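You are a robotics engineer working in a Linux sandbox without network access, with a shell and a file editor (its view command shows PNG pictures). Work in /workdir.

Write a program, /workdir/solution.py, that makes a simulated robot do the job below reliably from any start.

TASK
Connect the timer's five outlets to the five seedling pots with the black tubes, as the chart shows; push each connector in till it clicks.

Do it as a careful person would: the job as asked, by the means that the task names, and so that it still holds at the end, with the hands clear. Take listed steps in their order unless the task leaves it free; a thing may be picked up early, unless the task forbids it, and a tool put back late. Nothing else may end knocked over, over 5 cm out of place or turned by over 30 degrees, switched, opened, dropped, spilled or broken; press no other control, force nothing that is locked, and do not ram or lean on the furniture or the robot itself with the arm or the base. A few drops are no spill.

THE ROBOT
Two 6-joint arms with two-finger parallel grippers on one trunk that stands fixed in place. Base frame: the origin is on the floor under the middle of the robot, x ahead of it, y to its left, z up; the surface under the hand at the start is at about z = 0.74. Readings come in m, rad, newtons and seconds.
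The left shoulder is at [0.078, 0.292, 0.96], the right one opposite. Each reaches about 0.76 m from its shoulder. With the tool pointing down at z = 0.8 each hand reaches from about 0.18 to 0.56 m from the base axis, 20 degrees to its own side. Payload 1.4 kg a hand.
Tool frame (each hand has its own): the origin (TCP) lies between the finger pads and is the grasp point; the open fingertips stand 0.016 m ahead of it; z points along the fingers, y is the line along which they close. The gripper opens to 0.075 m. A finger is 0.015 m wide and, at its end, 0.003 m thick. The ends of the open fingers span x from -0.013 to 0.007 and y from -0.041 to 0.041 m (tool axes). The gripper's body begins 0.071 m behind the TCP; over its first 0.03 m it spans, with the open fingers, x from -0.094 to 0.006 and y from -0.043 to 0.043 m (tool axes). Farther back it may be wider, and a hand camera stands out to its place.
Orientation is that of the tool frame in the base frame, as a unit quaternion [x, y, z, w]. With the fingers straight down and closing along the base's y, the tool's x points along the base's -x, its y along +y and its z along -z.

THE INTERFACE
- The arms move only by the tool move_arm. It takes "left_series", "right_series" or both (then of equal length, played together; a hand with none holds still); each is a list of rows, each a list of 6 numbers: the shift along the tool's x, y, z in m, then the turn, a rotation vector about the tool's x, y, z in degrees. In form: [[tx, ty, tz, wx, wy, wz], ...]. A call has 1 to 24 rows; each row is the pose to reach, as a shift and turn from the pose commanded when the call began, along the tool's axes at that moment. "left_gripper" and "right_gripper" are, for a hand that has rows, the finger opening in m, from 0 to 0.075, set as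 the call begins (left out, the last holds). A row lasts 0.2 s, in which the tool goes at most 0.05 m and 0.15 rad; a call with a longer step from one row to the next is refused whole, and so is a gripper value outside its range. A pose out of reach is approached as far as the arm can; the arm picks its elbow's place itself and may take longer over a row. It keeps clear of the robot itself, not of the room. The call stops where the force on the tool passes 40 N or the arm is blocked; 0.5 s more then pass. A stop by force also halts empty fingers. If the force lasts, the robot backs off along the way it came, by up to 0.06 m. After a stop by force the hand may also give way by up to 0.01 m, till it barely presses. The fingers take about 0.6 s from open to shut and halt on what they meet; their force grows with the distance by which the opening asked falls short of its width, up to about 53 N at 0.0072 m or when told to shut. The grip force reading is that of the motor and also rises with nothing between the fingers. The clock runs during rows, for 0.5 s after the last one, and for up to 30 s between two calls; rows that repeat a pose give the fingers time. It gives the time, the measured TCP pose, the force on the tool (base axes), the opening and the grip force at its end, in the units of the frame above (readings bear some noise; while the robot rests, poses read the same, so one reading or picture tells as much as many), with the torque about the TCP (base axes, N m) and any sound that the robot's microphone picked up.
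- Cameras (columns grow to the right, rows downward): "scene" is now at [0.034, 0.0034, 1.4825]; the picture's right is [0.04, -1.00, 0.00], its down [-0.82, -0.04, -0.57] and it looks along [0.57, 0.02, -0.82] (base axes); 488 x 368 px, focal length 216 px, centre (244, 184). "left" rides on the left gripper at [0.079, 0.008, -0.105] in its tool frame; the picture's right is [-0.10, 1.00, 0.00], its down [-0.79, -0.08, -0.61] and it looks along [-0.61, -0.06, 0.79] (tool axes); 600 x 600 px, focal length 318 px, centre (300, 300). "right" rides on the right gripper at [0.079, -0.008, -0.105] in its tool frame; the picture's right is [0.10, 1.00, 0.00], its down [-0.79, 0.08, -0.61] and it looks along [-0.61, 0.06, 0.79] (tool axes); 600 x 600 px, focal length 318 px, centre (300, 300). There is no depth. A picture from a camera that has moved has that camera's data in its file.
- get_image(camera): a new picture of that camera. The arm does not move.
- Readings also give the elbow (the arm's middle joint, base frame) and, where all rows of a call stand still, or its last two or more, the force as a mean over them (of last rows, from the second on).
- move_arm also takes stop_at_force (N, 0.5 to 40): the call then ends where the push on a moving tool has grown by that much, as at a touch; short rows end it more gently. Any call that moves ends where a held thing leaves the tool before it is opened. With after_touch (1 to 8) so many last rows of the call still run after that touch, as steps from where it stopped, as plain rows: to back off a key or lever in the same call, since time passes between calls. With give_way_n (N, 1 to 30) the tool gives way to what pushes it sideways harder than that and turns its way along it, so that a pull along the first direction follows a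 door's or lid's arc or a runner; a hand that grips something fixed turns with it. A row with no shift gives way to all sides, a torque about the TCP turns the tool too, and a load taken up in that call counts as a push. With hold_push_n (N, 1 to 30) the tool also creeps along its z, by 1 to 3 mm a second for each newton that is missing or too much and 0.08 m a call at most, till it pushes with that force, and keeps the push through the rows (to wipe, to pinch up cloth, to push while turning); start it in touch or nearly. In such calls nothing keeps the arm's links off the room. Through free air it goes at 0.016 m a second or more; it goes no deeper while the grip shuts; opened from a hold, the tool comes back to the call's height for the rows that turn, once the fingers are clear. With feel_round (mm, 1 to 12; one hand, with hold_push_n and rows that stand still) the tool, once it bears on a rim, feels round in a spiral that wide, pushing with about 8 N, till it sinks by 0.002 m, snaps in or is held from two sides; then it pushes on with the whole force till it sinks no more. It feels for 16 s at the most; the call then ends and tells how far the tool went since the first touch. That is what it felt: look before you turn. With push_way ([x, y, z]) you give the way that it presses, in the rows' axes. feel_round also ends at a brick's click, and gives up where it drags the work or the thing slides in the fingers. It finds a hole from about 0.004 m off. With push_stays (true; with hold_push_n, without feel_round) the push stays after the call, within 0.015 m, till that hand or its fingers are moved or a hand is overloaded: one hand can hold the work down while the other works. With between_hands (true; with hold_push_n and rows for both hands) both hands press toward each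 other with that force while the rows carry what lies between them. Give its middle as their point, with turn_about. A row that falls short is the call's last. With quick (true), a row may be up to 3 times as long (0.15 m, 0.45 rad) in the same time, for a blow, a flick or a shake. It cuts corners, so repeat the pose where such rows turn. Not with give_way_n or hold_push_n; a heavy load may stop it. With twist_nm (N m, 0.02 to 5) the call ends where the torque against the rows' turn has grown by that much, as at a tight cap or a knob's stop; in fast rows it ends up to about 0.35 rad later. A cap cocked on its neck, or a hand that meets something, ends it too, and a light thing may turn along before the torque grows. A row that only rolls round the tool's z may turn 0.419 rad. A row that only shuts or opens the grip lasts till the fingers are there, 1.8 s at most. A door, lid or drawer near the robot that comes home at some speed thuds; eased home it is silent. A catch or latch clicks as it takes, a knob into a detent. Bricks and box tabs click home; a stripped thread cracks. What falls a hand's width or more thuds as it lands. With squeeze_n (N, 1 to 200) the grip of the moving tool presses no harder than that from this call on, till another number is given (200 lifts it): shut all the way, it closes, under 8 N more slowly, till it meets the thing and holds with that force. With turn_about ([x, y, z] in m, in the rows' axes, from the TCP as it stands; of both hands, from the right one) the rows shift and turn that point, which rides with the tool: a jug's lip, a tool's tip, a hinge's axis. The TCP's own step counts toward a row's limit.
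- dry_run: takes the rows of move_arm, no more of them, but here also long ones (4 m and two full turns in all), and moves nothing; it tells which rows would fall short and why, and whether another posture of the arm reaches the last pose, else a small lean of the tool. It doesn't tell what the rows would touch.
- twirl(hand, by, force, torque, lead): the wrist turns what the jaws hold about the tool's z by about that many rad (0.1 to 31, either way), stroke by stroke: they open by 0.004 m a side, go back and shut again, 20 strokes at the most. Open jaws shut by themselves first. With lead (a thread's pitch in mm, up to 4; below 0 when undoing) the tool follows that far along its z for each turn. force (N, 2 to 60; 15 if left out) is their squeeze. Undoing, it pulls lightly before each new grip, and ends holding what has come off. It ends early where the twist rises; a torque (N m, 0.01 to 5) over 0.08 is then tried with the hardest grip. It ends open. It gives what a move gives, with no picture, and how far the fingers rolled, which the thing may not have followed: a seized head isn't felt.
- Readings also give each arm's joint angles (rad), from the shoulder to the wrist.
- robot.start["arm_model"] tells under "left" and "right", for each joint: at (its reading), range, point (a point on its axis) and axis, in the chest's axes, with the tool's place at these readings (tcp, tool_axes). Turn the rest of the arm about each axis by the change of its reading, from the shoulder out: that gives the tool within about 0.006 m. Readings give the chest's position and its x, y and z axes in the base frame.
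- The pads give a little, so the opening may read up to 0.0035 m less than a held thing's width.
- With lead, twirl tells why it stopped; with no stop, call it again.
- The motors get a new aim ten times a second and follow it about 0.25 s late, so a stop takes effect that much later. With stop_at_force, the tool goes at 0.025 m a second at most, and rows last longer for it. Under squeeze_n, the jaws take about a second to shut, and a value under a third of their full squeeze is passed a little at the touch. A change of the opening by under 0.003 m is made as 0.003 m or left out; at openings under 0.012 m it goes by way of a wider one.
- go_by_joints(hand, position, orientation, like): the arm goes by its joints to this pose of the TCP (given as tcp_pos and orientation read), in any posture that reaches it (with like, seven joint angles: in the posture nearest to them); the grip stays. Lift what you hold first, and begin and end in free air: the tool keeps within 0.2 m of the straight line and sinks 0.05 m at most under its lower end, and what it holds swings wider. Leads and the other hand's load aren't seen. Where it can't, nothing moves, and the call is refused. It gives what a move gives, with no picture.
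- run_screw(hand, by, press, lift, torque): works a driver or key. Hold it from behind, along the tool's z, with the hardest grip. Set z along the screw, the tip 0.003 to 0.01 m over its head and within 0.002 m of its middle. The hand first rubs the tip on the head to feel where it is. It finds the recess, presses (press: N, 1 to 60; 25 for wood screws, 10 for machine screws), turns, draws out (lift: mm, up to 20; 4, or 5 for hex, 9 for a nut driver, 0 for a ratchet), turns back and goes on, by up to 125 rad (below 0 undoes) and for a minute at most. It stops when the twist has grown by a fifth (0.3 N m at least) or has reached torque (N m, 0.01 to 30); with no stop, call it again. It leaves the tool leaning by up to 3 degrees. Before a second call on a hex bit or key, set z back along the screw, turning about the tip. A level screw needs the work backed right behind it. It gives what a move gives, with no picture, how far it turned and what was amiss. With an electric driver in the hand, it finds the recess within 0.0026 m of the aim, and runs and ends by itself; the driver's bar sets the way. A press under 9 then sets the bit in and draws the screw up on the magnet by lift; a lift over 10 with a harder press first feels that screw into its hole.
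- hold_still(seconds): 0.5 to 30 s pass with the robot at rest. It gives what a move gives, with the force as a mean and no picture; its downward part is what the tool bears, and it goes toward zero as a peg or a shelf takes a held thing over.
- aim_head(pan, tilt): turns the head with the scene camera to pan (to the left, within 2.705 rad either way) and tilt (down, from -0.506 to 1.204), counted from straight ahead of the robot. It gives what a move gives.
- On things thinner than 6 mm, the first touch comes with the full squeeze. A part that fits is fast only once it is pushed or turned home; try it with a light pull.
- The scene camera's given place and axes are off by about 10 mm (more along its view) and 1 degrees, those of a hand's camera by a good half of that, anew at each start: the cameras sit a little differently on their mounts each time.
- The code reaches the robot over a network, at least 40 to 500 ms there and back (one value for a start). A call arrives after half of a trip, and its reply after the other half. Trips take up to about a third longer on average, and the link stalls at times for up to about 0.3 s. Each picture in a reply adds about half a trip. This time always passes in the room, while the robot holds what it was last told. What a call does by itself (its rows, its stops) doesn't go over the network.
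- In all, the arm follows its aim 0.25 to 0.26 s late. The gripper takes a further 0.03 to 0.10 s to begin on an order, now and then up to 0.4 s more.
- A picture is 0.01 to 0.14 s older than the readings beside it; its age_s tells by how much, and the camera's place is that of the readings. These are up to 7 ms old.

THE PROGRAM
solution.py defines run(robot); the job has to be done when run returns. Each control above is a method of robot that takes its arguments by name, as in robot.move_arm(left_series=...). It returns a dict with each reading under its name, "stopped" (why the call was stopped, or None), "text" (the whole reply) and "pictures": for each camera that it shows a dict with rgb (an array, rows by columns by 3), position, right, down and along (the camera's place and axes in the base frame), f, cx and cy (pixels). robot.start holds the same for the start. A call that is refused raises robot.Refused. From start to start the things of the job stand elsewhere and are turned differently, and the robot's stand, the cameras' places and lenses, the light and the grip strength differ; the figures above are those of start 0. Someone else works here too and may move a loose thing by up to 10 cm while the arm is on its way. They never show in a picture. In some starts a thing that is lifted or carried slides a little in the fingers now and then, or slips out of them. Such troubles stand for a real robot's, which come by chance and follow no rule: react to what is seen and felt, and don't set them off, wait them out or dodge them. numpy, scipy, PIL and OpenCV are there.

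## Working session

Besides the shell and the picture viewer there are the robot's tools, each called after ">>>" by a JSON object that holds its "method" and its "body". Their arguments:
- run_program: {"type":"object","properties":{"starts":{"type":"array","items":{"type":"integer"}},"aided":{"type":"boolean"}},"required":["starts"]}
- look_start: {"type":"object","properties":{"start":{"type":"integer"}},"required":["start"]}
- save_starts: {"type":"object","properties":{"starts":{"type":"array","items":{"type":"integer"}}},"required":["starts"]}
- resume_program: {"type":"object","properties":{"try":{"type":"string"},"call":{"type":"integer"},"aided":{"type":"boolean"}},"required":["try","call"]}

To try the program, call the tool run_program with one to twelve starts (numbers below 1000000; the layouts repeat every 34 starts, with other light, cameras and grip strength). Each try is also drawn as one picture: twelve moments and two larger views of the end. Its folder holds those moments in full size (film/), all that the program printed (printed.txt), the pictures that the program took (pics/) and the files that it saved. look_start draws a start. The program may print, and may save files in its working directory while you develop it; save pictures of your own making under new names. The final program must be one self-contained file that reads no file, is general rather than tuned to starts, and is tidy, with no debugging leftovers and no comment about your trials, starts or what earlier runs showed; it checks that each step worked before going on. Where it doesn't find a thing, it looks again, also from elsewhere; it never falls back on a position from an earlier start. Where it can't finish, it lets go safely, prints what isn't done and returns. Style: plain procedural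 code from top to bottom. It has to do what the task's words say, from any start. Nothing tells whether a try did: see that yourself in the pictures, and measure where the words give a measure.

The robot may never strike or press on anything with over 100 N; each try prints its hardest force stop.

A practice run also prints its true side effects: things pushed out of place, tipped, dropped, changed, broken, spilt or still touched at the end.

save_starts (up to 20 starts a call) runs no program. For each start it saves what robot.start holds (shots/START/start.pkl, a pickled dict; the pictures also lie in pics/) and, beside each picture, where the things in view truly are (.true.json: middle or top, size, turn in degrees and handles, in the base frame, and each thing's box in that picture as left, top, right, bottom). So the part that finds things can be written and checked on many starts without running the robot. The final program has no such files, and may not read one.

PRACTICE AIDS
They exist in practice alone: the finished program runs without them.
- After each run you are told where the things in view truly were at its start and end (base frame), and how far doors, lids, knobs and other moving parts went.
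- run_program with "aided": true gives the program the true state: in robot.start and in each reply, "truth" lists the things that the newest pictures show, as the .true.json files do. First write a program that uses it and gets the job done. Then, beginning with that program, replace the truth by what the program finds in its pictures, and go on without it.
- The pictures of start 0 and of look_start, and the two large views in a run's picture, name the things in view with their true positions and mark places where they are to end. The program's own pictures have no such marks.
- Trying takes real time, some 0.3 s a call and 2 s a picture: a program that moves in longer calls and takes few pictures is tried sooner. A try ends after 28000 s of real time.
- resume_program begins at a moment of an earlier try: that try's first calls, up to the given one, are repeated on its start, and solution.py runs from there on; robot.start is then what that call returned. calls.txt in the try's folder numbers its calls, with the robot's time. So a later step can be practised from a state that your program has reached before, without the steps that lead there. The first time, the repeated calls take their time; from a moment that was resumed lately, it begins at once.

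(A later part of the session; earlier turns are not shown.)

>>> {"method": "run_program", "body": {"starts": [205,211,216,223,228,230,232,207,213,219,225,236]}}

```text
start 205: the program ran to its end; ended at 955 s after 527 calls; force stops 0; side effects: none; picture: runs/044_start205/film.png
truly, at the start (base frame, m): drip tube middle [0.31, -0.089, 0.747]; tube connector middle [0.316, 0.164, 0.746], turned -4.0 degrees; tube connector middle [0.339, -0.34, 0.746], turned -171.0 degrees; drip tube middle [0.329, 0.01, 0.744]; tube connector middle [0.276, 0.258, 0.746], turned 8.0 degrees; tube connector middle [0.395, -0.236, 0.746], turned -165.0 degrees; drip tube middle [0.34, -0.03, 0.744]; tube connector middle [0.35, 0.224, 0.746], turned -1.0 degrees; tube connector middle [0.313, -0.281, 0.747], turned 169.0 degrees; drip tube middle [0.474, -0.091, 0.743]; tube connector middle [0.47, 0.163, 0.746], turned 1.0 degrees; tube connector middle [0.479, -0.345, 0.746], turned -179.0 degrees; drip tube middle [0.439, -0.001, 0.743]; tube connector middle [0.467, 0.251, 0.746], turned -6.0 degrees; tube connector middle [0.412, -0.254, 0.746], turned 173.0 degrees
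truly, at the end (base frame, m): drip tube middle [0.369, 0.195, 0.77]; tube connector middle [0.492, 0.076, 0.776], turned -90.0 degrees; tube connector middle [0.492, 0.29, 0.808], turned -90.0 degrees; drip tube middle [0.37, 0.122, 0.764]; tube connector middle [0.492, 0.004, 0.776], turned -91.0 degrees; tube connector middle [0.492, 0.205, 0.808], turned -90.0 degrees; drip tube middle [0.373, -0.095, 0.769]; tube connector middle [0.492, -0.21, 0.808], turned -90.0 degrees; tube connector middle [0.492, 0.04, 0.776], turned -89.0 degrees; drip tube middle [0.374, -0.172, 0.773]; tube connector middle [0.492, -0.295, 0.808], turned -90.0 degrees; tube connector middle [0.492, -0.032, 0.776], turned -90.0 degrees; drip tube middle [0.376, -0.028, 0.763]; tube connector middle [0.492, 0.112, 0.776], turned -90.0 degrees; tube connector middle [0.492, -0.125, 0.808], turned -90.0 degrees; brown sampler box lid flap middle [0.445, 0.563, 0.741], turned to -0.0 degrees (shut 90.0, open 0.0)
truly, parts that move: brown sampler box right lid wing turns from 90 (shut) to 0 (open) degrees: 0 at the start, 0 to 0 on the way, 0 at the end; brown sampler box lid flap turns from 90 (shut) to 0 (open) degrees: 0 at the start, 0 to 0 on the way, -0 at the end; brown sampler box lid turns from 90 (shut) to 0 (open) degrees: 0 at the start, 0 to 0 on the way, 0 at the end; brown sampler box right back ear turns from 90 (shut) to 0 (open) degrees: 0 at the start, 0 to 0 on the way, 0 at the end; brown sampler box left lid wing turns from 90 (shut) to 0 (open) degrees: 0 at the start, 0 to 0 on the way, 0 at the end; brown sampler box back wall turns from 90 (shut) to 0 (open) degrees: -0 at the start, -0 to -0 on the way, -0 at the end
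All five outlets are connected as the chart shows.

start 211: the program ran to its end; ended at 827 s after 493 calls; force stops 0; side effects: none; picture: runs/044_start211/film.png
truly, at the start (base frame, m): drip tube middle [0.321, -0.15, 0.745]; tube connector middle [0.226, 0.082, 0.733], turned 29.0 degrees; tube connector middle [0.381, -0.396, 0.746], turned -168.0 degrees; drip tube middle [0.304, -0.056, 0.743]; tube connector middle [0.283, 0.197, 0.746], turned 8.0 degrees; tube connector middle [0.332, -0.308, 0.746], turned -172.0 degrees; drip tube middle [0.399, -0.113, 0.745]; tube connector middle [0.382, 0.139, 0.746], turned 1.0 degrees; tube connector middle [0.424, -0.366, 0.746], turned -174.0 degrees; drip tube middle [0.401, 0.021, 0.743]; tube connector middle [0.397, 0.272, 0.746], turned 5.0 degrees; tube connector middle [0.445, -0.223, 0.746], turned -156.0 degrees; drip tube middle [0.453, -0.125, 0.743]; tube connector middle [0.441, 0.129, 0.746], turned 2.0 degrees; tube connector middle [0.463, -0.379, 0.746], turned -178.0 degrees; brown sampler box lid flap middle [0.445, 0.513, 0.741], turned to 0.0 degrees (shut 90.0, open 0.0)
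truly, at the end (base frame, m): drip tube middle [0.374, -0.073, 0.763]; tube connector middle [0.492, -0.175, 0.808], turned -90.0 degrees; tube connector middle [0.492, 0.062, 0.776], turned -90.0 degrees; drip tube middle [0.374, -0.22, 0.771]; tube connector middle [0.492, -0.345, 0.808], turned -90.0 degrees; tube connector middle [0.492, -0.082, 0.776], turned -90.0 degrees; drip tube middle [0.374, -0.148, 0.768]; tube connector middle [0.492, -0.26, 0.808], turned -90.0 degrees; tube connector middle [0.492, -0.01, 0.776], turned -90.0 degrees; drip tube middle [0.368, 0.138, 0.771]; tube connector middle [0.492, 0.026, 0.775], turned -90.0 degrees; tube connector middle [0.492, 0.24, 0.808], turned -90.0 degrees; drip tube middle [0.369, 0.068, 0.766]; tube connector middle [0.492, 0.155, 0.808], turned -90.0 degrees; tube connector middle [0.492, -0.046, 0.776], turned -90.0 degrees; brown sampler box right lid wing middle [0.349, 0.611, 0.741], turned to 0.0 degrees (shut 90.0, open 0.0)
truly, parts that move: brown sampler box lid flap turns from 90 (shut) to 0 (open) degrees: 0 at the start, 0 to 0 on the way, -0 at the end; brown sampler box right lid wing turns from 90 (shut) to 0 (open) degrees: 0 at the start, 0 to 0 on the way, 0 at the end; brown sampler box lid turns from 90 (shut) to 0 (open) degrees: 0 at the start, 0 to 0 on the way, 0 at the end; brown sampler box back wall turns from 90 (shut) to 0 (open) degrees: -0 at the start, -0 to -0 on the way, 0 at the end
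A connector has slipped out of the right hand.
All five outlets are connected as the chart shows.

start 216: the program ran to its end; ended at 998 s after 466 calls; force stops 0; side effects: none; picture: runs/044_start216/film.png
truly, at the start (base frame, m): drip tube middle [0.31, 0.041, 0.743]; tube connector middle [0.307, 0.294, 0.746], turned -2.0 degrees; tube connector middle [0.319, -0.213, 0.746], turned 180.0 degrees; drip tube middle [0.366, 0.187, 0.745]; tube connector middle [0.338, 0.438, 0.746], turned 0.0 degrees; tube connector middle [0.452, -0.046, 0.753], turned -145.0 degrees; drip tube middle [0.425, 0.193, 0.746]; tube connector middle [0.461, 0.444, 0.746], turned -1.0 degrees; tube connector middle [0.373, -0.055, 0.746], turned 166.0 degrees; drip tube middle [0.408, 0.182, 0.746]; tube connector middle [0.394, 0.436, 0.746], turned -1.0 degrees; tube connector middle [0.448, -0.069, 0.746], turned -172.0 degrees; drip tube middle [0.429, 0.054, 0.743]; tube connector middle [0.462, 0.303, 0.746], turned 3.0 degrees; tube connector middle [0.391, -0.195, 0.746], turned 178.0 degrees
truly, at the end (base frame, m): drip tube middle [0.374, -0.069, 0.773]; tube connector middle [0.492, -0.195, 0.808], turned -90.0 degrees; tube connector middle [0.492, 0.068, 0.776], turned -90.0 degrees; drip tube middle [0.368, 0.217, 0.767]; tube connector middle [0.492, 0.103, 0.776], turned -88.0 degrees; tube connector middle [0.492, 0.305, 0.808], turned -90.0 degrees; drip tube middle [0.376, 0.071, 0.766]; tube connector middle [0.492, 0.212, 0.776], turned -89.0 degrees; tube connector middle [0.492, -0.025, 0.808], turned -91.0 degrees; drip tube middle [0.368, 0.29, 0.772]; tube connector middle [0.492, 0.176, 0.776], turned -90.0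 degrees; tube connector middle [0.492, 0.39, 0.808], turned -90.0 degrees; drip tube middle [0.373, 0.004, 0.767]; tube connector middle [0.492, 0.14, 0.776], turned -90.0 degrees; tube connector middle [0.492, -0.11, 0.808], turned -90.0 degrees; brown sampler box lid flap middle [0.445, 0.663, 0.741], turned to -0.0 degrees (shut 90.0, open 0.0)
truly, parts that move: brown sampler box lid flap turns from 90 (shut) to 0 (open) degrees: 0 at the start, 0 to 0 on the way, -0 at the end; brown sampler box right lid wing turns from 90 (shut) to 0 (open) degrees: 0 at the start, 0 to 0 on the way, 0 at the end; brown sampler box lid turns from 90 (shut) to 0 (open) degrees: 0 at the start, 0 to 0 on the way, 0 at the end; brown sampler box left lid wing turns from 90 (shut) to 0 (open) degrees: 0 at the start, 0 to 0 on the way, 0 at the end
All five outlets are connected as the chart shows.

start 223: the program ran to its end; ended at 802 s after 487 calls; force stops 0; side effects: none; picture: runs/044_start223/film.png
truly, at the start (base frame, m): drip tube middle [0.261, 0.013, 0.746]; tube connector middle [0.337, 0.25, 0.746], turned -28.0 degrees; tube connector middle [0.241, -0.238, 0.746], turned 179.0 degrees; drip tube middle [0.238, 0.084, 0.724]; tube connector middle [0.314, 0.305, 0.746], turned -5.0 degrees; tube connector middle [0.146, -0.043, 0.589], turned 138.0 degrees; drip tube middle [0.307, -0.123, 0.743]; tube connector middle [0.329, 0.131, 0.746], turned -3.0 degrees; tube connector middle [0.282, -0.375, 0.746], turned 175.0 degrees; drip tube middle [0.387, -0.141, 0.745]; tube connector middle [0.359, 0.111, 0.746], turned 4.0 degrees; tube connector middle [0.427, -0.392, 0.746], turned -171.0 degrees; drip tube middle [0.4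, -0.056, 0.746]; tube connector middle [0.385, 0.197, 0.746], turned 14.0 degrees; tube connector middle [0.398, -0.309, 0.746], turned -177.0 degrees; brown sampler box lid flap middle [0.395, 0.513, 0.741], turned to 0.0 degrees (shut 90.0, open 0.0)
truly, at the end (base frame, m): drip tube middle [0.332, -0.084, 0.771]; tube connector middle [0.442, -0.175, 0.808], turned 89.0 degrees; tube connector middle [0.442, 0.062, 0.776], turned 89.0 degrees; drip tube middle [0.318, 0.064, 0.763]; tube connector middle [0.442, -0.046, 0.775], turned -90.0 degrees; tube connector middle [0.442, 0.155, 0.808], turned -90.0 degrees; drip tube middle [0.324, -0.147, 0.766]; tube connector middle [0.442, -0.26, 0.808], turned -90.0 degrees; tube connector middle [0.442, -0.01, 0.776], turned -90.0 degrees; drip tube middle [0.324, -0.222, 0.77]; tube connector middle [0.442, -0.345, 0.808], turned -90.0 degrees; tube connector middle [0.442, -0.082, 0.775], turned -90.0 degrees; drip tube middle [0.318, 0.141, 0.77]; tube connector middle [0.442, 0.026, 0.775], turned -89.0 degrees; tube connector middle [0.442, 0.24, 0.808], turned -90.0 degrees; brown sampler box lid flap middle [0.395, 0.513, 0.741], turned to -0.0 degrees (shut 90.0, open 0.0)
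truly, parts that move: brown sampler box lid flap turns from 90 (shut) to 0 (open) degrees: 0 at the start, 0 to 0 on the way, -0 at the end; brown sampler box right lid wing turns from 90 (shut) to 0 (open) degrees: 0 at the start, 0 to 0 on the way, 0 at the end; brown sampler box lid turns from 90 (shut) to 0 (open) degrees: 0 at the start, 0 to 0 on the way, -0 at the end; brown sampler box right back ear turns from 90 (shut) to 0 (open) degrees: 0 at the start, 0 to 0 on the way, 0 at the end; brown sampler box left lid wing turns from 90 (shut) to 0 (open) degrees: 0 at the start, 0 to 0 on the way, 0 at the end; brown sampler box back wall turns from 90 (shut) to 0 (open) degrees: -0 at the start, -0 to -0 on the way, -0 at the end; brown sampler box left back ear turns from 90 (shut) to 0 (open) degrees: 0 at the start, 0 to 0 on the way, 0 at the end
All five outlets are connected as the chart shows.

start 228: the program ran to its end; ended at 996 s after 503 calls; force stops 0; side effects: none; picture: runs/044_start228/film.png
truly, at the start (base frame, m): drip tube middle [0.259, 0.016, 0.744]; tube connector middle [0.239, 0.267, 0.746], turned -1.0 degrees; tube connector middle [0.293, -0.235, 0.746], turned -172.0 degrees; drip tube middle [0.313, 0.186, 0.743]; tube connector middle [0.32, 0.439, 0.746], turned -3.0 degrees; tube connector middle [0.298, -0.067, 0.746], turned 175.0 degrees; drip tube middle [0.267, 0.115, 0.744]; tube connector middle [0.349, 0.354, 0.746], turned 156.0 degrees; tube connector middle [0.211, -0.132, 0.747], turned -9.0 degrees; drip tube middle [0.405, 0.23, 0.744]; tube connector middle [0.441, 0.479, 0.746], turned 1.0 degrees; tube connector middle [0.364, -0.019, 0.746], turned 178.0 degrees; drip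 tube middle [0.395, 0.088, 0.743]; tube connector middle [0.39, 0.341, 0.746], turned 0.0 degrees; tube connector middle [0.392, -0.167, 0.746], turned 179.0 degrees; chart middle [0.663, 0.038, 0.873], turned -93.0 degrees
truly, at the end (base frame, m): drip tube middle [0.324, -0.07, 0.771]; tube connector middle [0.442, -0.195, 0.808], turned -90.0 degrees; tube connector middle [0.442, 0.068, 0.776], turned -90.0 degrees; drip tube middle [0.318, 0.219, 0.767]; tube connector middle [0.442, 0.104, 0.775], turned -90.0 degrees; tube connector middle [0.442, 0.305, 0.808], turned -90.0 degrees; drip tube middle [0.319, 0.294, 0.773]; tube connector middle [0.442, 0.176, 0.776], turned 90.0 degrees; tube connector middle [0.442, 0.39, 0.807], turned 89.0 degrees; drip tube middle [0.327, 0.07, 0.763]; tube connector middle [0.442, 0.212, 0.775], turned -90.0 degrees; tube connector middle [0.442, -0.025, 0.808], turned -90.0 degrees; drip tube middle [0.323, 0.003, 0.766]; tube connector middle [0.442, 0.139, 0.776], turned -88.0 degrees; tube connector middle [0.442, -0.11, 0.808], turned -90.0 degrees; brown sampler box lid flap middle [0.395, 0.663, 0.741], turned to -0.0 degrees (shut 90.0, open 0.0)
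truly, parts that move: brown sampler box lid flap turns from 90 (shut) to 0 (open) degrees: 0 at the start, 0 to 0 on the way, -0 at the end; brown sampler box right lid wing turns from 90 (shut) to 0 (open) degrees: 0 at the start, 0 to 0 on the way, 0 at the end; brown sampler box lid turns from 90 (shut) to 0 (open) degrees: 0 at the start, 0 to 0 on the way, -0 at the end
All five outlets are connected as the chart shows.

start 230: the program ran to its end; ended at 635 s after 300 calls; force stops 0; side effects: drip tube1 a on the floor; drip tube1 b on the floor; picture: runs/044_start230/film.png
truly, at the start (base frame, m): drip tube middle [0.316, -0.036, 0.744]; tube connector middle [0.305, 0.218, 0.746], turned 4.0 degrees; tube connector middle [0.318, -0.289, 0.746], turned -177.0 degrees; drip tube middle [0.325, 0.032, 0.744]; tube connector middle [0.312, 0.285, 0.746], turned 3.0 degrees; tube connector middle [0.339, -0.22, 0.747], turned -172.0 degrees; drip tube middle [0.37, 0.004, 0.743]; tube connector middle [0.375, 0.258, 0.746], turned -1.0 degrees; tube connector middle [0.365, -0.25, 0.746], turned 179.0 degrees; drip tube middle [0.42, 0.052, 0.743]; tube connector middle [0.423, 0.306, 0.746], turned -1.0 degrees; tube connector middle [0.417, -0.202, 0.746], turned 179.0 degrees; drip tube middle [0.465, -0.033, 0.743]; tube connector middle [0.474, 0.221, 0.746], turned -2.0 degrees; tube connector middle [0.456, -0.286, 0.746], turned 178.0 degrees; brown sampler box lid flap middle [0.445, 0.563, 0.741], turned to 0.0 degrees (shut 90.0, open 0.0)
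truly, at the end (base frame, m): drip tube middle [0.252, 0.221, 0.005]; tube connector middle [0.329, -0.002, 0.006], turned -172.0 degrees; drip tube middle [0.368, 0.122, 0.766]; tube connector middle [0.49, 0.004, 0.776], turned -91.0 degrees; tube connector middle [0.492, 0.205, 0.808], turned -91.0 degrees; drip tube middle [0.374, -0.099, 0.765]; tube connector middle [0.492, -0.21, 0.808], turned -90.0 degrees; tube connector middle [0.49, 0.04, 0.775], turned -89.0 degrees; drip tube middle [0.371, -0.021, 0.766]; tube connector middle [0.49, 0.112, 0.776], turned -90.0 degrees; tube connector middle [0.492, -0.125, 0.808], turned -90.0 degrees; drip tube middle [0.368, 0.19, 0.771]; tube connector middle [0.49, 0.076, 0.776], turned -91.0 degrees; tube connector middle [0.492, 0.29, 0.808], turned -90.0 degrees; brown sampler box lid flap middle [0.445, 0.563, 0.741], turned to -0.0 degrees (shut 90.0, open 0.0); brown sampler box right lid wing middle [0.349, 0.661, 0.741], turned to 0.0 degrees (shut 90.0, open 0.0)
truly, parts that move: brown sampler box lid flap turns from 90 (shut) to 0 (open) degrees: 0 at the start, 0 to 0 on the way, -0 at the end; brown sampler box right lid wing turns from 90 (shut) to 0 (open) degrees: 0 at the start, 0 to 0 on the way, 0 at the end; brown sampler box lid turns from 90 (shut) to 0 (open) degrees: 0 at the start, 0 to 0 on the way, -0 at the end; brown sampler box right back ear turns from 90 (shut) to 0 (open) degrees: 0 at the start, 0 to 0 on the way, 0 at the end; brown sampler box left lid wing turns from 90 (shut) to 0 (open) degrees: 0 at the start, 0 to 0 on the way, 0 at the end; brown sampler box back wall turns from 90 (shut) to 0 (open) degrees: -0 at the start, -0 to -0 on the way, 0 at the end
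Not finished: no further connector could be found, grasped or pushed home. Outlets not connected: [5]

start 232: the program ran to its end; ended at 847 s after 468 calls; force stops 0; side effects: none; picture: runs/044_start232/film.png
truly, at the start (base frame, m): drip tube middle [0.341, -0.032, 0.743]; tube connector middle [0.343, 0.222, 0.746], turned 0.0 degrees; tube connector middle [0.339, -0.286, 0.746], turned 180.0 degrees; drip tube middle [0.438, 0.194, 0.746]; tube connector middle [0.498, 0.44, 0.746], turned -10.0 degrees; tube connector middle [0.367, -0.051, 0.746], turned 167.0 degrees; drip tube middle [0.384, 0.016, 0.748]; tube connector middle [0.418, 0.267, 0.746], turned 165.0 degrees; tube connector middle [0.371, -0.237, 0.746], turned -2.0 degrees; drip tube middle [0.465, 0.07, 0.743]; tube connector middle [0.487, 0.323, 0.746], turned -12.0 degrees; tube connector middle [0.456, -0.183, 0.746], turned 178.0 degrees; drip tube middle [0.486, 0.01, 0.743]; tube connector middle [0.486, 0.264, 0.746], turned -2.0 degrees; tube connector middle [0.491, -0.244, 0.746], turned -179.0 degrees; brown sampler box right lid wing middle [0.399, 0.711, 0.741], turned to 0.0 degrees (shut 90.0, open 0.0)
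truly, at the end (base frame, m): drip tube middle [0.424, -0.121, 0.771]; tube connector middle [0.542, -0.245, 0.808], turned -90.0 degrees; tube connector middle [0.542, 0.018, 0.776], turned -90.0 degrees; drip tube middle [0.425, 0.023, 0.764]; tube connector middle [0.542, 0.162, 0.776], turned -92.0 degrees; tube connector middle [0.542, -0.075, 0.808], turned -88.0 degrees; drip tube middle [0.42, 0.243, 0.774]; tube connector middle [0.542, 0.126, 0.776], turned 90.0 degrees; tube connector middle [0.542, 0.34, 0.808], turned 90.0 degrees; drip tube middle [0.424, -0.049, 0.767]; tube connector middle [0.542, 0.09, 0.776], turned -90.0 degrees; tube connector middle [0.542, -0.16, 0.808], turned -90.0 degrees; drip tube middle [0.419, 0.168, 0.767]; tube connector middle [0.542, 0.054, 0.776], turned -90.0 degrees; tube connector middle [0.542, 0.255, 0.808], turned -90.0 degrees; brown sampler box lid flap middle [0.495, 0.613, 0.741], turned to -0.0 degrees (shut 90.0, open 0.0)
truly, parts that move: brown sampler box right lid wing turns from 90 (shut) to 0 (open) degrees: 0 at the start, 0 to 0 on the way, 0 at the end; brown sampler box lid flap turns from 90 (shut) to 0 (open) degrees: 0 at the start, 0 to 0 on the way, -0 at the end; brown sampler box lid turns from 90 (shut) to 0 (open) degrees: 0 at the start, 0 to 0 on the way, 0 at the end
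All five outlets are connected as the chart shows.

start 207: the program ran to its end; ended at 831 s after 448 calls; force stops 0; side effects: none; picture: runs/044_start207/film.png
truly, at the start (base frame, m): drip tube middle [0.271, 0.004, 0.743]; tube connector middle [0.274, 0.258, 0.746], turned -1.0 degrees; tube connector middle [0.269, -0.25, 0.746], turned 179.0 degrees; drip tube middle [0.414, 0.146, 0.743]; tube connector middle [0.437, 0.398, 0.746], turned -6.0 degrees; tube connector middle [0.361, -0.1, 0.746], turned 163.0 degrees; drip tube middle [0.338, 0.022, 0.743]; tube connector middle [0.311, 0.274, 0.746], turned 6.0 degrees; tube connector middle [0.366, -0.231, 0.746], turned -174.0 degrees; drip tube middle [0.405, 0.056, 0.744]; tube connector middle [0.416, 0.309, 0.746], turned -8.0 degrees; tube connector middle [0.402, -0.198, 0.746], turned 178.0 degrees; drip tube middle [0.436, -0.023, 0.743]; tube connector middle [0.436, 0.231, 0.746], turned 4.0 degrees; tube connector middle [0.436, -0.277, 0.746], turned -179.0 degrees; brown sampler box lid flap middle [0.445, 0.613, 0.741], turned to 0.0 degrees (shut 90.0, open 0.0)
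truly, at the end (base frame, m): drip tube middle [0.368, 0.244, 0.771]; tube connector middle [0.492, 0.126, 0.776], turned -90.0 degrees; tube connector middle [0.492, 0.34, 0.808], turned -90.0 degrees; drip tube middle [0.377, 0.021, 0.763]; tube connector middle [0.492, 0.162, 0.776], turned -90.0 degrees; tube connector middle [0.492, -0.075, 0.808], turned -90.0 degrees; drip tube middle [0.374, -0.122, 0.77]; tube connector middle [0.492, -0.245, 0.808], turned -90.0 degrees; tube connector middle [0.492, 0.018, 0.776], turned -90.0 degrees; drip tube middle [0.369, 0.168, 0.765]; tube connector middle [0.492, 0.054, 0.775], turned -90.0 degrees; tube connector middle [0.492, 0.255, 0.808], turned -90.0 degrees; drip tube middle [0.375, -0.047, 0.766]; tube connector middle [0.492, -0.16, 0.808], turned -90.0 degrees; tube connector middle [0.492, 0.09, 0.775], turned -90.0 degrees; brown sampler box lid flap middle [0.445, 0.613, 0.741], turned to -0.0 degrees (shut 90.0, open 0.0)
truly, parts that move: brown sampler box lid flap turns from 90 (shut) to 0 (open) degrees: 0 at the start, 0 to 0 on the way, -0 at the end; brown sampler box right lid wing turns from 90 (shut) to 0 (open) degrees: 0 at the start, 0 to 0 on the way, 0 at the end; brown sampler box lid turns from 90 (shut) to 0 (open) degrees: 0 at the start, 0 to 0 on the way, -0 at the end; brown sampler box right back ear turns from 90 (shut) to 0 (open) degrees: 0 at the start, 0 to 0 on the way, 0 at the end; brown sampler box left lid wing turns from 90 (shut) to 0 (open) degrees: 0 at the start, 0 to 0 on the way, 0 at the end
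All five outlets are connected as the chart shows.

start 213: the program ran to its end; ended at 818 s after 480 calls; force stops 0; side effects: none; picture: runs/044_start213/film.png
truly, at the start (base frame, m): drip tube middle [0.245, -0.108, 0.743]; tube connector middle [0.245, 0.146, 0.746], turned 1.0 degrees; tube connector middle [0.242, -0.362, 0.746], turned 179.0 degrees; drip tube middle [0.28, -0.081, 0.746]; tube connector middle [0.259, 0.171, 0.746], turned -3.0 degrees; tube connector middle [0.29, -0.334, 0.746], turned 174.0 degrees; drip tube middle [0.287, -0.055, 0.743]; tube connector middle [0.305, 0.197, 0.746], turned 2.0 degrees; tube connector middle [0.277, -0.307, 0.746], turned -173.0 degrees; drip tube middle [0.358, 0.061, 0.743]; tube connector middle [0.368, 0.315, 0.746], turned -2.0 degrees; tube connector middle [0.349, -0.193, 0.746], turned 178.0 degrees; drip tube middle [0.378, -0.081, 0.743]; tube connector middle [0.411, 0.171, 0.746], turned -8.0 degrees; tube connector middle [0.344, -0.333, 0.746], turned 172.0 degrees
truly, at the end (base frame, m): drip tube middle [0.325, -0.073, 0.765]; tube connector middle [0.442, -0.175, 0.808], turned -90.0 degrees; tube connector middle [0.442, 0.062, 0.776], turned -91.0 degrees; drip tube middle [0.325, -0.146, 0.767]; tube connector middle [0.442, -0.26, 0.808], turned -91.0 degrees; tube connector middle [0.442, -0.01, 0.776], turned -14.0 degrees; drip tube middle [0.325, -0.222, 0.769]; tube connector middle [0.442, -0.345, 0.808], turned -90.0 degrees; tube connector middle [0.442, -0.082, 0.776], turned -90.0 degrees; drip tube middle [0.318, 0.138, 0.77]; tube connector middle [0.442, 0.026, 0.775], turned -90.0 degrees; tube connector middle [0.442, 0.24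, 0.808], turned -90.0 degrees; drip tube middle [0.32, 0.069, 0.765]; tube connector middle [0.442, -0.046, 0.776], turned -89.0 degrees; tube connector middle [0.442, 0.155, 0.808], turned -92.0 degrees; brown sampler box lid flap middle [0.395, 0.513, 0.741], turned to -0.0 degrees (shut 90.0, open 0.0)
truly, parts that move: brown sampler box lid flap turns from 90 (shut) to 0 (open) degrees: 0 at the start, 0 to 0 on the way, -0 at the end; brown sampler box back wall turns from 90 (shut) to 0 (open) degrees: -0 at the start, -0 to -0 on the way, 0 at the end
All five outlets are connected as the chart shows.

start 219: the program ran to its end; ended at 1144 s after 687 calls; force stops 0; side effects: none; picture: runs/044_start219/film.png
truly, at the start (base frame, m): drip tube middle [0.252, 0.014, 0.743]; tube connector middle [0.254, 0.268, 0.746], turned -1.0 degrees; tube connector middle [0.249, -0.24, 0.746], turned 179.0 degrees; drip tube middle [0.333, 0.078, 0.743]; tube connector middle [0.323, 0.332, 0.746], turned 2.0 degrees; tube connector middle [0.343, -0.175, 0.746], turned -178.0 degrees; drip tube middle [0.302, -0.096, 0.744]; tube connector middle [0.353, 0.153, 0.747], turned -16.0 degrees; tube connector middle [0.264, -0.347, 0.746], turned 172.0 degrees; drip tube middle [0.403, 0.019, 0.743]; tube connector middle [0.43, 0.272, 0.746], turned -7.0 degrees; tube connector middle [0.376, -0.233, 0.746], turned 174.0 degrees; drip tube middle [0.428, -0.077, 0.743]; tube connector middle [0.436, 0.177, 0.746], turned -6.0 degrees; tube connector middle [0.428, -0.331, 0.746], turned -180.0 degrees; brown sampler box lid flap middle [0.395, 0.513, 0.741], turned to 0.0 degrees (shut 90.0, open 0.0)
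truly, at the end (base frame, m): drip tube middle [0.326, -0.21, 0.776]; tube connector middle [0.442, -0.082, 0.776], turned 89.0 degrees; tube connector middle [0.442, -0.345, 0.808], turned 91.0 degrees; drip tube middle [0.324, -0.146, 0.766]; tube connector middle [0.442, -0.26, 0.808], turned -89.0 degrees; tube connector middle [0.442, -0.01, 0.776], turned -90.0 degrees; drip tube middle [0.322, -0.071, 0.766]; tube connector middle [0.442, -0.175, 0.808], turned -90.0 degrees; tube connector middle [0.442, 0.062, 0.776], turned -90.0 degrees; drip tube middle [0.319, 0.058, 0.764]; tube connector middle [0.442, -0.046, 0.776], turned -90.0 degrees; tube connector middle [0.442, 0.155, 0.808], turned -90.0 degrees; drip tube middle [0.319, 0.14, 0.77]; tube connector middle [0.442, 0.026, 0.775], turned -90.0 degrees; tube connector middle [0.442, 0.24, 0.808], turned -90.0 degrees; brown sampler box lid flap middle [0.395, 0.513, 0.741], turned to -0.0 degrees (shut 90.0, open 0.0)
truly, parts that move: brown sampler box lid flap turns from 90 (shut) to 0 (open) degrees: 0 at the start, 0 to 0 on the way, -0 at the end; brown sampler box back wall turns from 90 (shut) to 0 (open) degrees: -0 at the start, -0 to -0 on the way, -0 at the end
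The tube of outlet 1 has come out at one end.
The tube of outlet 1 has come out at one end.
All five outlets are connected as the chart shows.

start 225: the program ran to its end; ended at 917 s after 482 calls; force stops 0; side effects: none; picture: runs/044_start225/film.png
truly, at the start (base frame, m): drip tube middle [0.254, -0.081, 0.743]; tube connector middle [0.254, 0.173, 0.746], turned 0.0 degrees; tube connector middle [0.253, -0.335, 0.746], turned 178.0 degrees; drip tube middle [0.304, -0.05, 0.745]; tube connector middle [0.323, 0.202, 0.746], turned -12.0 degrees; tube connector middle [0.302, -0.303, 0.747], turned 174.0 degrees; drip tube middle [0.307, -0.182, 0.746]; tube connector middle [0.337, 0.07, 0.746], turned 180.0 degrees; tube connector middle [0.258, -0.432, 0.747], turned -7.0 degrees; drip tube middle [0.329, -0.116, 0.743]; tube connector middle [0.354, 0.137, 0.746], turned -4.0 degrees; tube connector middle [0.302, -0.368, 0.746], turned 173.0 degrees; drip tube middle [0.386, -0.035, 0.743]; tube connector middle [0.355, 0.218, 0.746], turned 7.0 degrees; tube connector middle [0.418, -0.287, 0.746], turned -173.0 degrees; brown sampler box lid flap middle [0.395, 0.463, 0.741], turned to 0.0 degrees (shut 90.0, open 0.0)
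truly, at the end (base frame, m): drip tube middle [0.318, 0.094, 0.771]; tube connector middle [0.442, -0.024, 0.776], turned -92.0 degrees; tube connector middle [0.442, 0.19, 0.808], turned -91.0 degrees; drip tube middle [0.319, 0.021, 0.766]; tube connector middle [0.442, -0.096, 0.776], turned -90.0 degrees; tube connector middle [0.442, 0.105, 0.808], turned -91.0 degrees; drip tube middle [0.324, -0.197, 0.77]; tube connector middle [0.442, -0.31, 0.808], turned 90.0 degrees; tube connector middle [0.442, -0.06, 0.776], turned 92.0 degrees; drip tube middle [0.324, -0.274, 0.773]; tube connector middle [0.442, -0.395, 0.808], turned -90.0 degrees; tube connector middle [0.442, -0.132, 0.776], turned -90.0 degrees; drip tube middle [0.329, -0.131, 0.763]; tube connector middle [0.442, -0.225, 0.808], turned -89.0 degrees; tube connector middle [0.442, 0.012, 0.776], turned -92.0 degrees; brown sampler box right lid wing middle [0.299, 0.561, 0.741], turned to 0.0 degrees (shut 90.0, open 0.0)
truly, parts that move: brown sampler box lid flap turns from 90 (shut) to 0 (open) degrees: 0 at the start, 0 to 0 on the way, -0 at the end; brown sampler box right lid wing turns from 90 (shut) to 0 (open) degrees: 0 at the start, 0 to 0 on the way, 0 at the end; brown sampler box back wall turns from 90 (shut) to 0 (open) degrees: -0 at the start, -0 to -0 on the way, -0 at the end
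All five outlets are connected as the chart shows.

start 236: the program ran to its end; ended at 964 s after 477 calls; force stops 0; side effects: none; picture: runs/044_start236/film.png
truly, at the start (base frame, m): drip tube middle [0.276, -0.111, 0.743]; tube connector middle [0.273, 0.143, 0.746], turned 1.0 degrees; tube connector middle [0.279, -0.365, 0.746], turned -179.0 degrees; drip tube middle [0.331, 0.034, 0.743]; tube connector middle [0.331, 0.288, 0.746], turned 0.0 degrees; tube connector middle [0.332, -0.22, 0.746], turned -180.0 degrees; drip tube middle [0.36, -0.124, 0.743]; tube connector middle [0.352, 0.13, 0.746], turned 2.0 degrees; tube connector middle [0.369, -0.378, 0.746], turned -178.0 degrees; drip tube middle [0.469, 0.011, 0.743]; tube connector middle [0.467, 0.265, 0.746], turned 0.0 degrees; tube connector middle [0.471, -0.243, 0.746], turned -180.0 degrees; drip tube middle [0.435, -0.106, 0.743]; tube connector middle [0.449, 0.148, 0.746], turned -3.0 degrees; tube connector middle [0.422, -0.359, 0.746], turned 177.0 degrees; brown sampler box lid flap middle [0.445, 0.513, 0.741], turned to 0.0 degrees (shut 90.0, open 0.0)
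truly, at the end (base frame, m): drip tube middle [0.375, -0.074, 0.765]; tube connector middle [0.492, -0.175, 0.808], turned -90.0 degrees; tube connector middle [0.492, 0.062, 0.776], turned -91.0 degrees; drip tube middle [0.369, 0.147, 0.767]; tube connector middle [0.492, 0.026, 0.776], turned -90.0 degrees; tube connector middle [0.492, 0.24, 0.808], turned -91.0 degrees; drip tube middle [0.374, -0.222, 0.77]; tube connector middle [0.492, -0.345, 0.808], turned -90.0 degrees; tube connector middle [0.492, -0.082, 0.776], turned -90.0 degrees; drip tube middle [0.376, 0.05, 0.765]; tube connector middle [0.492, -0.046, 0.776], turned -89.0 degrees; tube connector middle [0.492, 0.155, 0.809], turned -91.0 degrees; drip tube middle [0.374, -0.149, 0.767]; tube connector middle [0.492, -0.26, 0.808], turned -90.0 degrees; tube connector middle [0.492, -0.011, 0.776], turned -88.0 degrees; brown sampler box right lid wing middle [0.349, 0.611, 0.741], turned to 0.0 degrees (shut 90.0, open 0.0)
truly, parts that move: brown sampler box lid flap turns from 90 (shut) to 0 (open) degrees: 0 at the start, 0 to 0 on the way, -0 at the end; brown sampler box right lid wing turns from 90 (shut) to 0 (open) degrees: 0 at the start, 0 to 0 on the way, 0 at the end; brown sampler box lid turns from 90 (shut) to 0 (open) degrees: 0 at the start, 0 to 0 on the way, 0 at the end; brown sampler box right back ear turns from 90 (shut) to 0 (open) degrees: 0 at the start, 0 to 0 on the way, 0 at the end; brown sampler box back wall turns from 90 (shut) to 0 (open) degrees: -0 at the start, -0 to -0 on the way, 0 at the end; brown sampler box left lid wing turns from 90 (shut) to 0 (open) degrees: 0 at the start, 0 to 0 on the way, 0 at the end
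All five outlets are connected as the chart shows.
```

View /workdir/runs/044_start230/film.png

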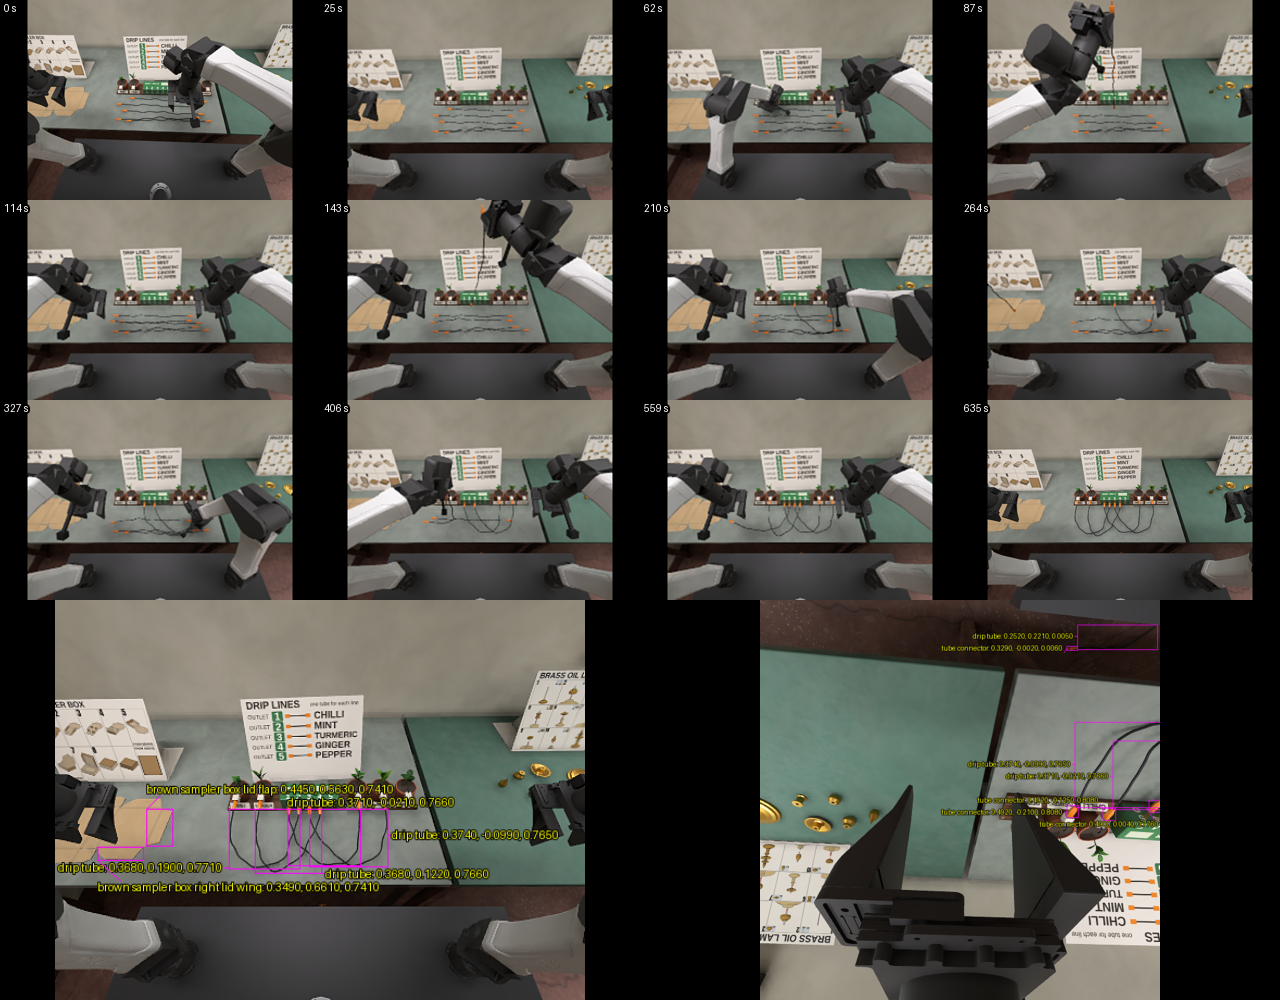

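```bash
cd /workdir && ls runs/044_start230/pics | grep png | head -60 | tr '\n' ' '; ls runs/044_start230/film; sed -n '20,100p' runs/044_start230/calls.txt | awk '{printf "%s:%s:%s ", $1,$2,substr($4,1,4)}'; echo; cat dev/vw.py; python3 dev/sm.py 043_start162 | cut -c1-200; ls -d runs/*_start{26,60,94,128,162}
```

```text
000_left.png 000_right.png 000_scene.png 003_scene.png 005_left.png 008_left.png 010_left.png 013_left.png 015_left.png 019_right.png 022_right.png 024_right.png 027_right.png 029_right.png 033_left.png 034_right.png 038_left.png 048_left.png 061_left.png 069_left.png 070_right.png 073_right.png 082_right.png 092_right.png 106_left.png 107_right.png 110_right.png 119_right.png 125_right.png 139_left.png 140_right.png 142_left.png 151_left.png 161_left.png 176_left.png 177_right.png 179_right.png 188_right.png 194_right.png 207_left.png 208_right.png 210_left.png 219_left.png 227_left.png 241_left.png 242_right.png 244_left.png 253_left.png 258_left.png 271_left.png 272_right.png 274_left.png 283_left.png 290_left.png 302_left.png 304_right.png 306_left.png 314_left.png 319_left.png 332_left.png 00_0s.png
01_25s.png
02_62s.png
03_87s.png
04_114s.png
05_143s.png
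06_210s.png
07_264s.png
08_327s.png
09_406s.png
10_559s.png
11_635s.png
20:34.6:get_ 21:37.8:move 22:38.2:get_ 23:41.1:move 24:41.5:get_ 25:45.5:move 26:49.4:move 27:49.8:get_ 28:50.5:get_ 29:56.0:move 30:56.4:get_ 31:58.7:move 32:59.8:move 33:60.9:move 34:62.1:move 35:63.8:move 36:65.5:move 37:67.2:move 38:67.6:get_ 39:73.7:move 40:78.0:move 41:80.8:move 42:86.6:move 43:92.3:move 44:97.6:move 45:99.5:move 46:99.9:get_ 47:105.0:move 48:106.5:move 49:108.2:move 50:109.9:move 51:114.2:move 52:114.6:get_ 53:115.5:get_ 54:121.1:move 55:121.5:get_ 56:125.6:move 57:126.7:move 58:127.8:move 59:129.1:move 60:131.0:move 61:132.7:move 62:134.2:move 63:134.6:get_ 64:140.5:move 65:143.2:move 66:144.3:move 67:150.0:move 68:153.7:move 69:155.5:move 70:155.9:get_ 71:157.8:move 72:159.3:move 73:160.8:move 74:163.9:move 75:167.0:move 76:169.9:move 77:173.6:move 78:174.7:move 79:176.4:move 80:178.1:move 81:181.4:move 82:181.8:get_ 83:182.6:get_ 84:187.4:move 85:187.8:get_ 86:189.8:move 87:191.0:move 88:192.0:move 89:193.3:move 90:195.4:move 91:197.1:move 92:198.6:move 93:198.9:get_ 94:203.2:move 95:205.1:move 96:209.8:move 97:211.5:move 98:211.8:get_ 99:213.7:move 100:215.4:move 
import sys; sys.path.insert(0,'/workdir/dev')
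from draw import *
import glob
def top(run,calls,scale=0.0012):
    """Mosaic of both overhead views rectified on the table."""
    out=None
    for c in calls:
        v,cal,cov,rd=pickle.load(open('/workdir/runs/%s/view%04d.pkl'%(run,c),'rb')); v.rgb=v.rgb.astype(np.float32); v=S.placed(v,cal)
        n=(int(0.42/scale),int(1.2/scale))
        im=S.rectify(v,v.rgb,np.r_[cal[0]+0.08,cal[1]+0.56,0.75],-S.FORWARD*scale,-S.LEFT*scale,n)
        if out is None: out=im
        else: out[:,int(0.6/scale):]=im[:,int(0.6/scale):]
    out=np.clip(out*1.2,0,255).astype(np.uint8); cv2.putText(out,'%s %d'%(run,calls[0]),(5,15),0,0.5,(255,255,0)); return out
def item(run,a):
    have=sorted(int(f[-8:-4]) for f in glob.glob('/workdir/runs/%s/view*.pkl'%run))
    if a[0]=='s':   # survey just before this call
        c=max(c for c in have if c<=int(a[1:]) and c-1 in have); return top(run,[c-1,c],0.0016)
    c=max(c for c in have if c<=int(a)); v=pickle.load(open('/workdir/runs/%s/view%04d.pkl'%(run,c),'rb'))[0]
    im=np.ascontiguousarray(v.rgb[::-1,::-1][150:]); cv2.putText(im,str(c),(5,15),0,0.5,(255,255,0)); return im
if __name__=='__main__':
    ims=[]
    for a in sys.argv[1:]:
        if '_' in a: run=a
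        else: ims.append(item(run,a))
    sheet(ims,2)
== 043_start162
LINES [(0, 7, 'left'), (3, 6, 'left'), (1, 5, 'left'), (2, 8, 'right'), (4, 9, 'right')] [0.5161 0.0415 0.7753 0.0081]
t44 f10 p0 #28 L(-30 180 y89 c0.09)[-15 36 -10] h g11.9 land0 (-110 -308) -347.6 IN0 s.....P!
t121 f9 p1 #61 R(-107 -315 y-72 c0.10) h g12.2 T500 IN7 s....P!
t175 f8 p2 #90 L(-192 245 y94 c0.06) h g12.6 land3 (-125 344) 383.8 IN3 s...P!
t236 f7 p3 #120 L(-115 334 y75 c0.12) h g12.4 T500 IN6 s...P!
t287 f6 p4 #148 L(-82 265 y90 c0.15) h g12.6 UNFIT(0.5 -0.6 7.6 0.72) lay(-114 284 y94)
t315 f6 p4 #165 L(-115 283 y94 c0.10) h g12.6 land1 (-140 416) 456.2 IN1 s...P!
t374 f5 p5 #194 L(-176 359 y58 c0.03) h g12.6 T500 IN5 s...P!
t425 f4 p6 #222 R(-188 -302 y-89 c0.06)[15 36 0] h g12.4 land2 (-110 -380) -380.0 IN2 s...P!
t486 f3 p7 #252 R(-91 -355 y-63 c0.05) h g12.6 T499 IN8 s...P!
t536 f2 p8 #280 R(-140 -285 y-78 c0.06) h g12.6 land4 (-110 -372) -372.4 IN4 s....P!
t599 f1 p9 #310 R(-97 -351 y-31 c0.02) h g12.6 T496 IN9 s...P!
t649 f0 p10 | PRESS left 5 call 338 g12.6P! | PRESS left 6 call 350 g12.2P! | PRESS left 0 call 362 g11.1P! | PRESS left 1 call 374 g12.6P! | PRESS right 9 call 387 g12.6P! | PRESS right 8 call 399 g1
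t830 f0 p10
runs/015_start26
runs/033_start60
runs/034_start60
runs/036_start60
runs/037_start94
runs/039_start128
runs/043_start162
```

```bash
cd /workdir && python3 - <<'EOF'
from PIL import Image, ImageDraw
import glob
fs=sorted(glob.glob('runs/044_start230/film/*.png'))[1:10]
ims=[Image.open(f).convert('RGB') for f in fs]; print(ims[0].size)
W,H=ims[0].size
box=(int(W*0.08),int(H*0.3),int(W*0.92),int(H*0.85))
w,h=box[2]-box[0],box[3]-box[1]
s=540/w
sh=Image.new('RGB',(540*3,int(h*s)*3))
for k,(f,im) in enumerate(zip(fs,ims)):
    c=im.crop(box).resize((540,int(h*s)),Image.LANCZOS); ImageDraw.Draw(c).text((4,4),f.split('/')[-1],fill='yellow'); sh.paste(c,((k%3)*540,(k//3)*int(h*s)))
sh.save('tmp/a.png')
EOF
ls runs/044_start230/pics | grep png | wc -l; grep -c get_image runs/044_start230/calls.txt; grep -n get_image runs/044_start230/calls.txt | awk '{printf "%s(%s) ", $1,$2}' | sed -E 's/[0-9]+://g'
```

```text
(640, 400)
69
66
3(4.7) 5(8.4) 7(11.1) 9(14.6) 11(18.0) 13(21.3) 16(28.6) 18(31.2) 20(34.6) 22(38.2) 24(41.5) 27(49.8) 28(50.5) 30(56.4) 38(67.6) 46(99.9) 52(114.6) 53(115.5) 55(121.5) 63(134.6) 70(155.9) 82(181.8) 83(182.6) 85(187.8) 93(198.9) 98(211.8) 110(237.0) 111(237.8) 113(243.8) 121(254.8) 129(285.4) 142(314.7) 143(315.4) 145(320.7) 153(332.4) 158(345.6) 170(370.8) 171(371.6) 173(377.3) 181(389.1) 188(411.5) 201(440.2) 202(441.0) 204(446.0) 212(456.8) 217(470.1) 229(495.5) 230(496.3) 232(502.0) 240(513.1) 246(533.5) 258(559.2) 259(560.0) 261(565.4) 269(576.4) 274(589.0) 286(614.1) 287(614.8) 289(618.1) 290(618.9) 292(622.8) 293(623.7) 295(627.0) 296(627.8) 298(630.7) 299(631.5) 
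```

View /workdir/tmp/a.png

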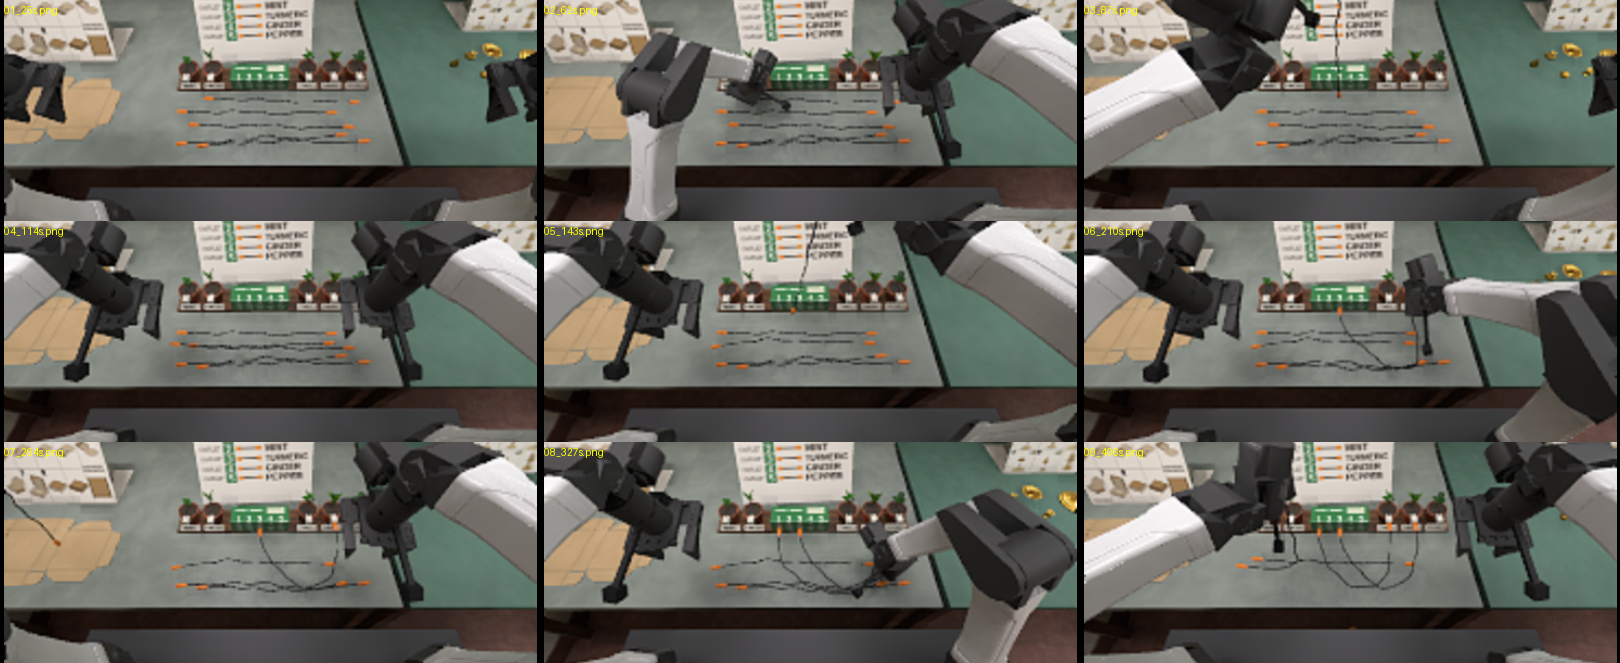

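```bash
cd /workdir && cat tmp/res.py; sed -n '168,190p' runs/044_start230/calls.txt | tr '\n' ';'; python3 - <<'EOF'
from PIL import Image
d='runs/044_start230/pics/'
ims=[Image.open(d+f).convert('RGB').rotate(180) for f in ('207_left.png','208_right.png','210_left.png','241_left.png','242_right.png','219_left.png')]
sh=Image.new('RGB',(1800,900))
for k,im in enumerate(ims): sh.paste(im.crop((0,150,600,600)),((k%3)*600,(k//3)*450))
sh.save('tmp/a.png')
EOF
```

```text
from PIL import Image
IMS = []
def resumed(robot, path):
    job = pickle.load(open('/workdir/runs/' + path, 'rb')); job.robot, job.reading = robot, robot.start
    for v in job.above.values(): v.bare = v.bare.astype(np.float32)
    return job
def snap(job):
    p = job.robot.get_image(camera='scene')['pictures']['scene']['rgb']
    IMS.append(np.array(Image.fromarray(np.asarray(p, np.uint8)[120:290, 110:380]).resize((405, 255), Image.BICUBIC)))
    ims = IMS + [0 * IMS[0]] * (-len(IMS) % 3)
    Image.fromarray(np.vstack([np.hstack(ims[i:i + 3]) for i in range(0, len(ims), 3)])).save('seq.png')
168 367.9 s move_arm;169 370.5 s move_arm;170 370.8 s get_image;171 371.6 s get_image;172 376.9 s move_arm;173 377.3 s get_image;174 380.4 s move_arm;175 381.5 s move_arm;176 382.6 s move_arm;177 383.8 s move_arm;178 385.5 s move_arm;179 387.2 s move_arm;180 388.7 s move_arm;181 389.1 s get_image;182 395.1 s move_arm;183 398.9 s move_arm;184 400.2 s move_arm;185 406.0 s move_arm;186 409.2 s move_arm;187 411.1 s move_arm;188 411.5 s get_image;189 413.3 s move_arm;190 415.0 s move_arm;
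```

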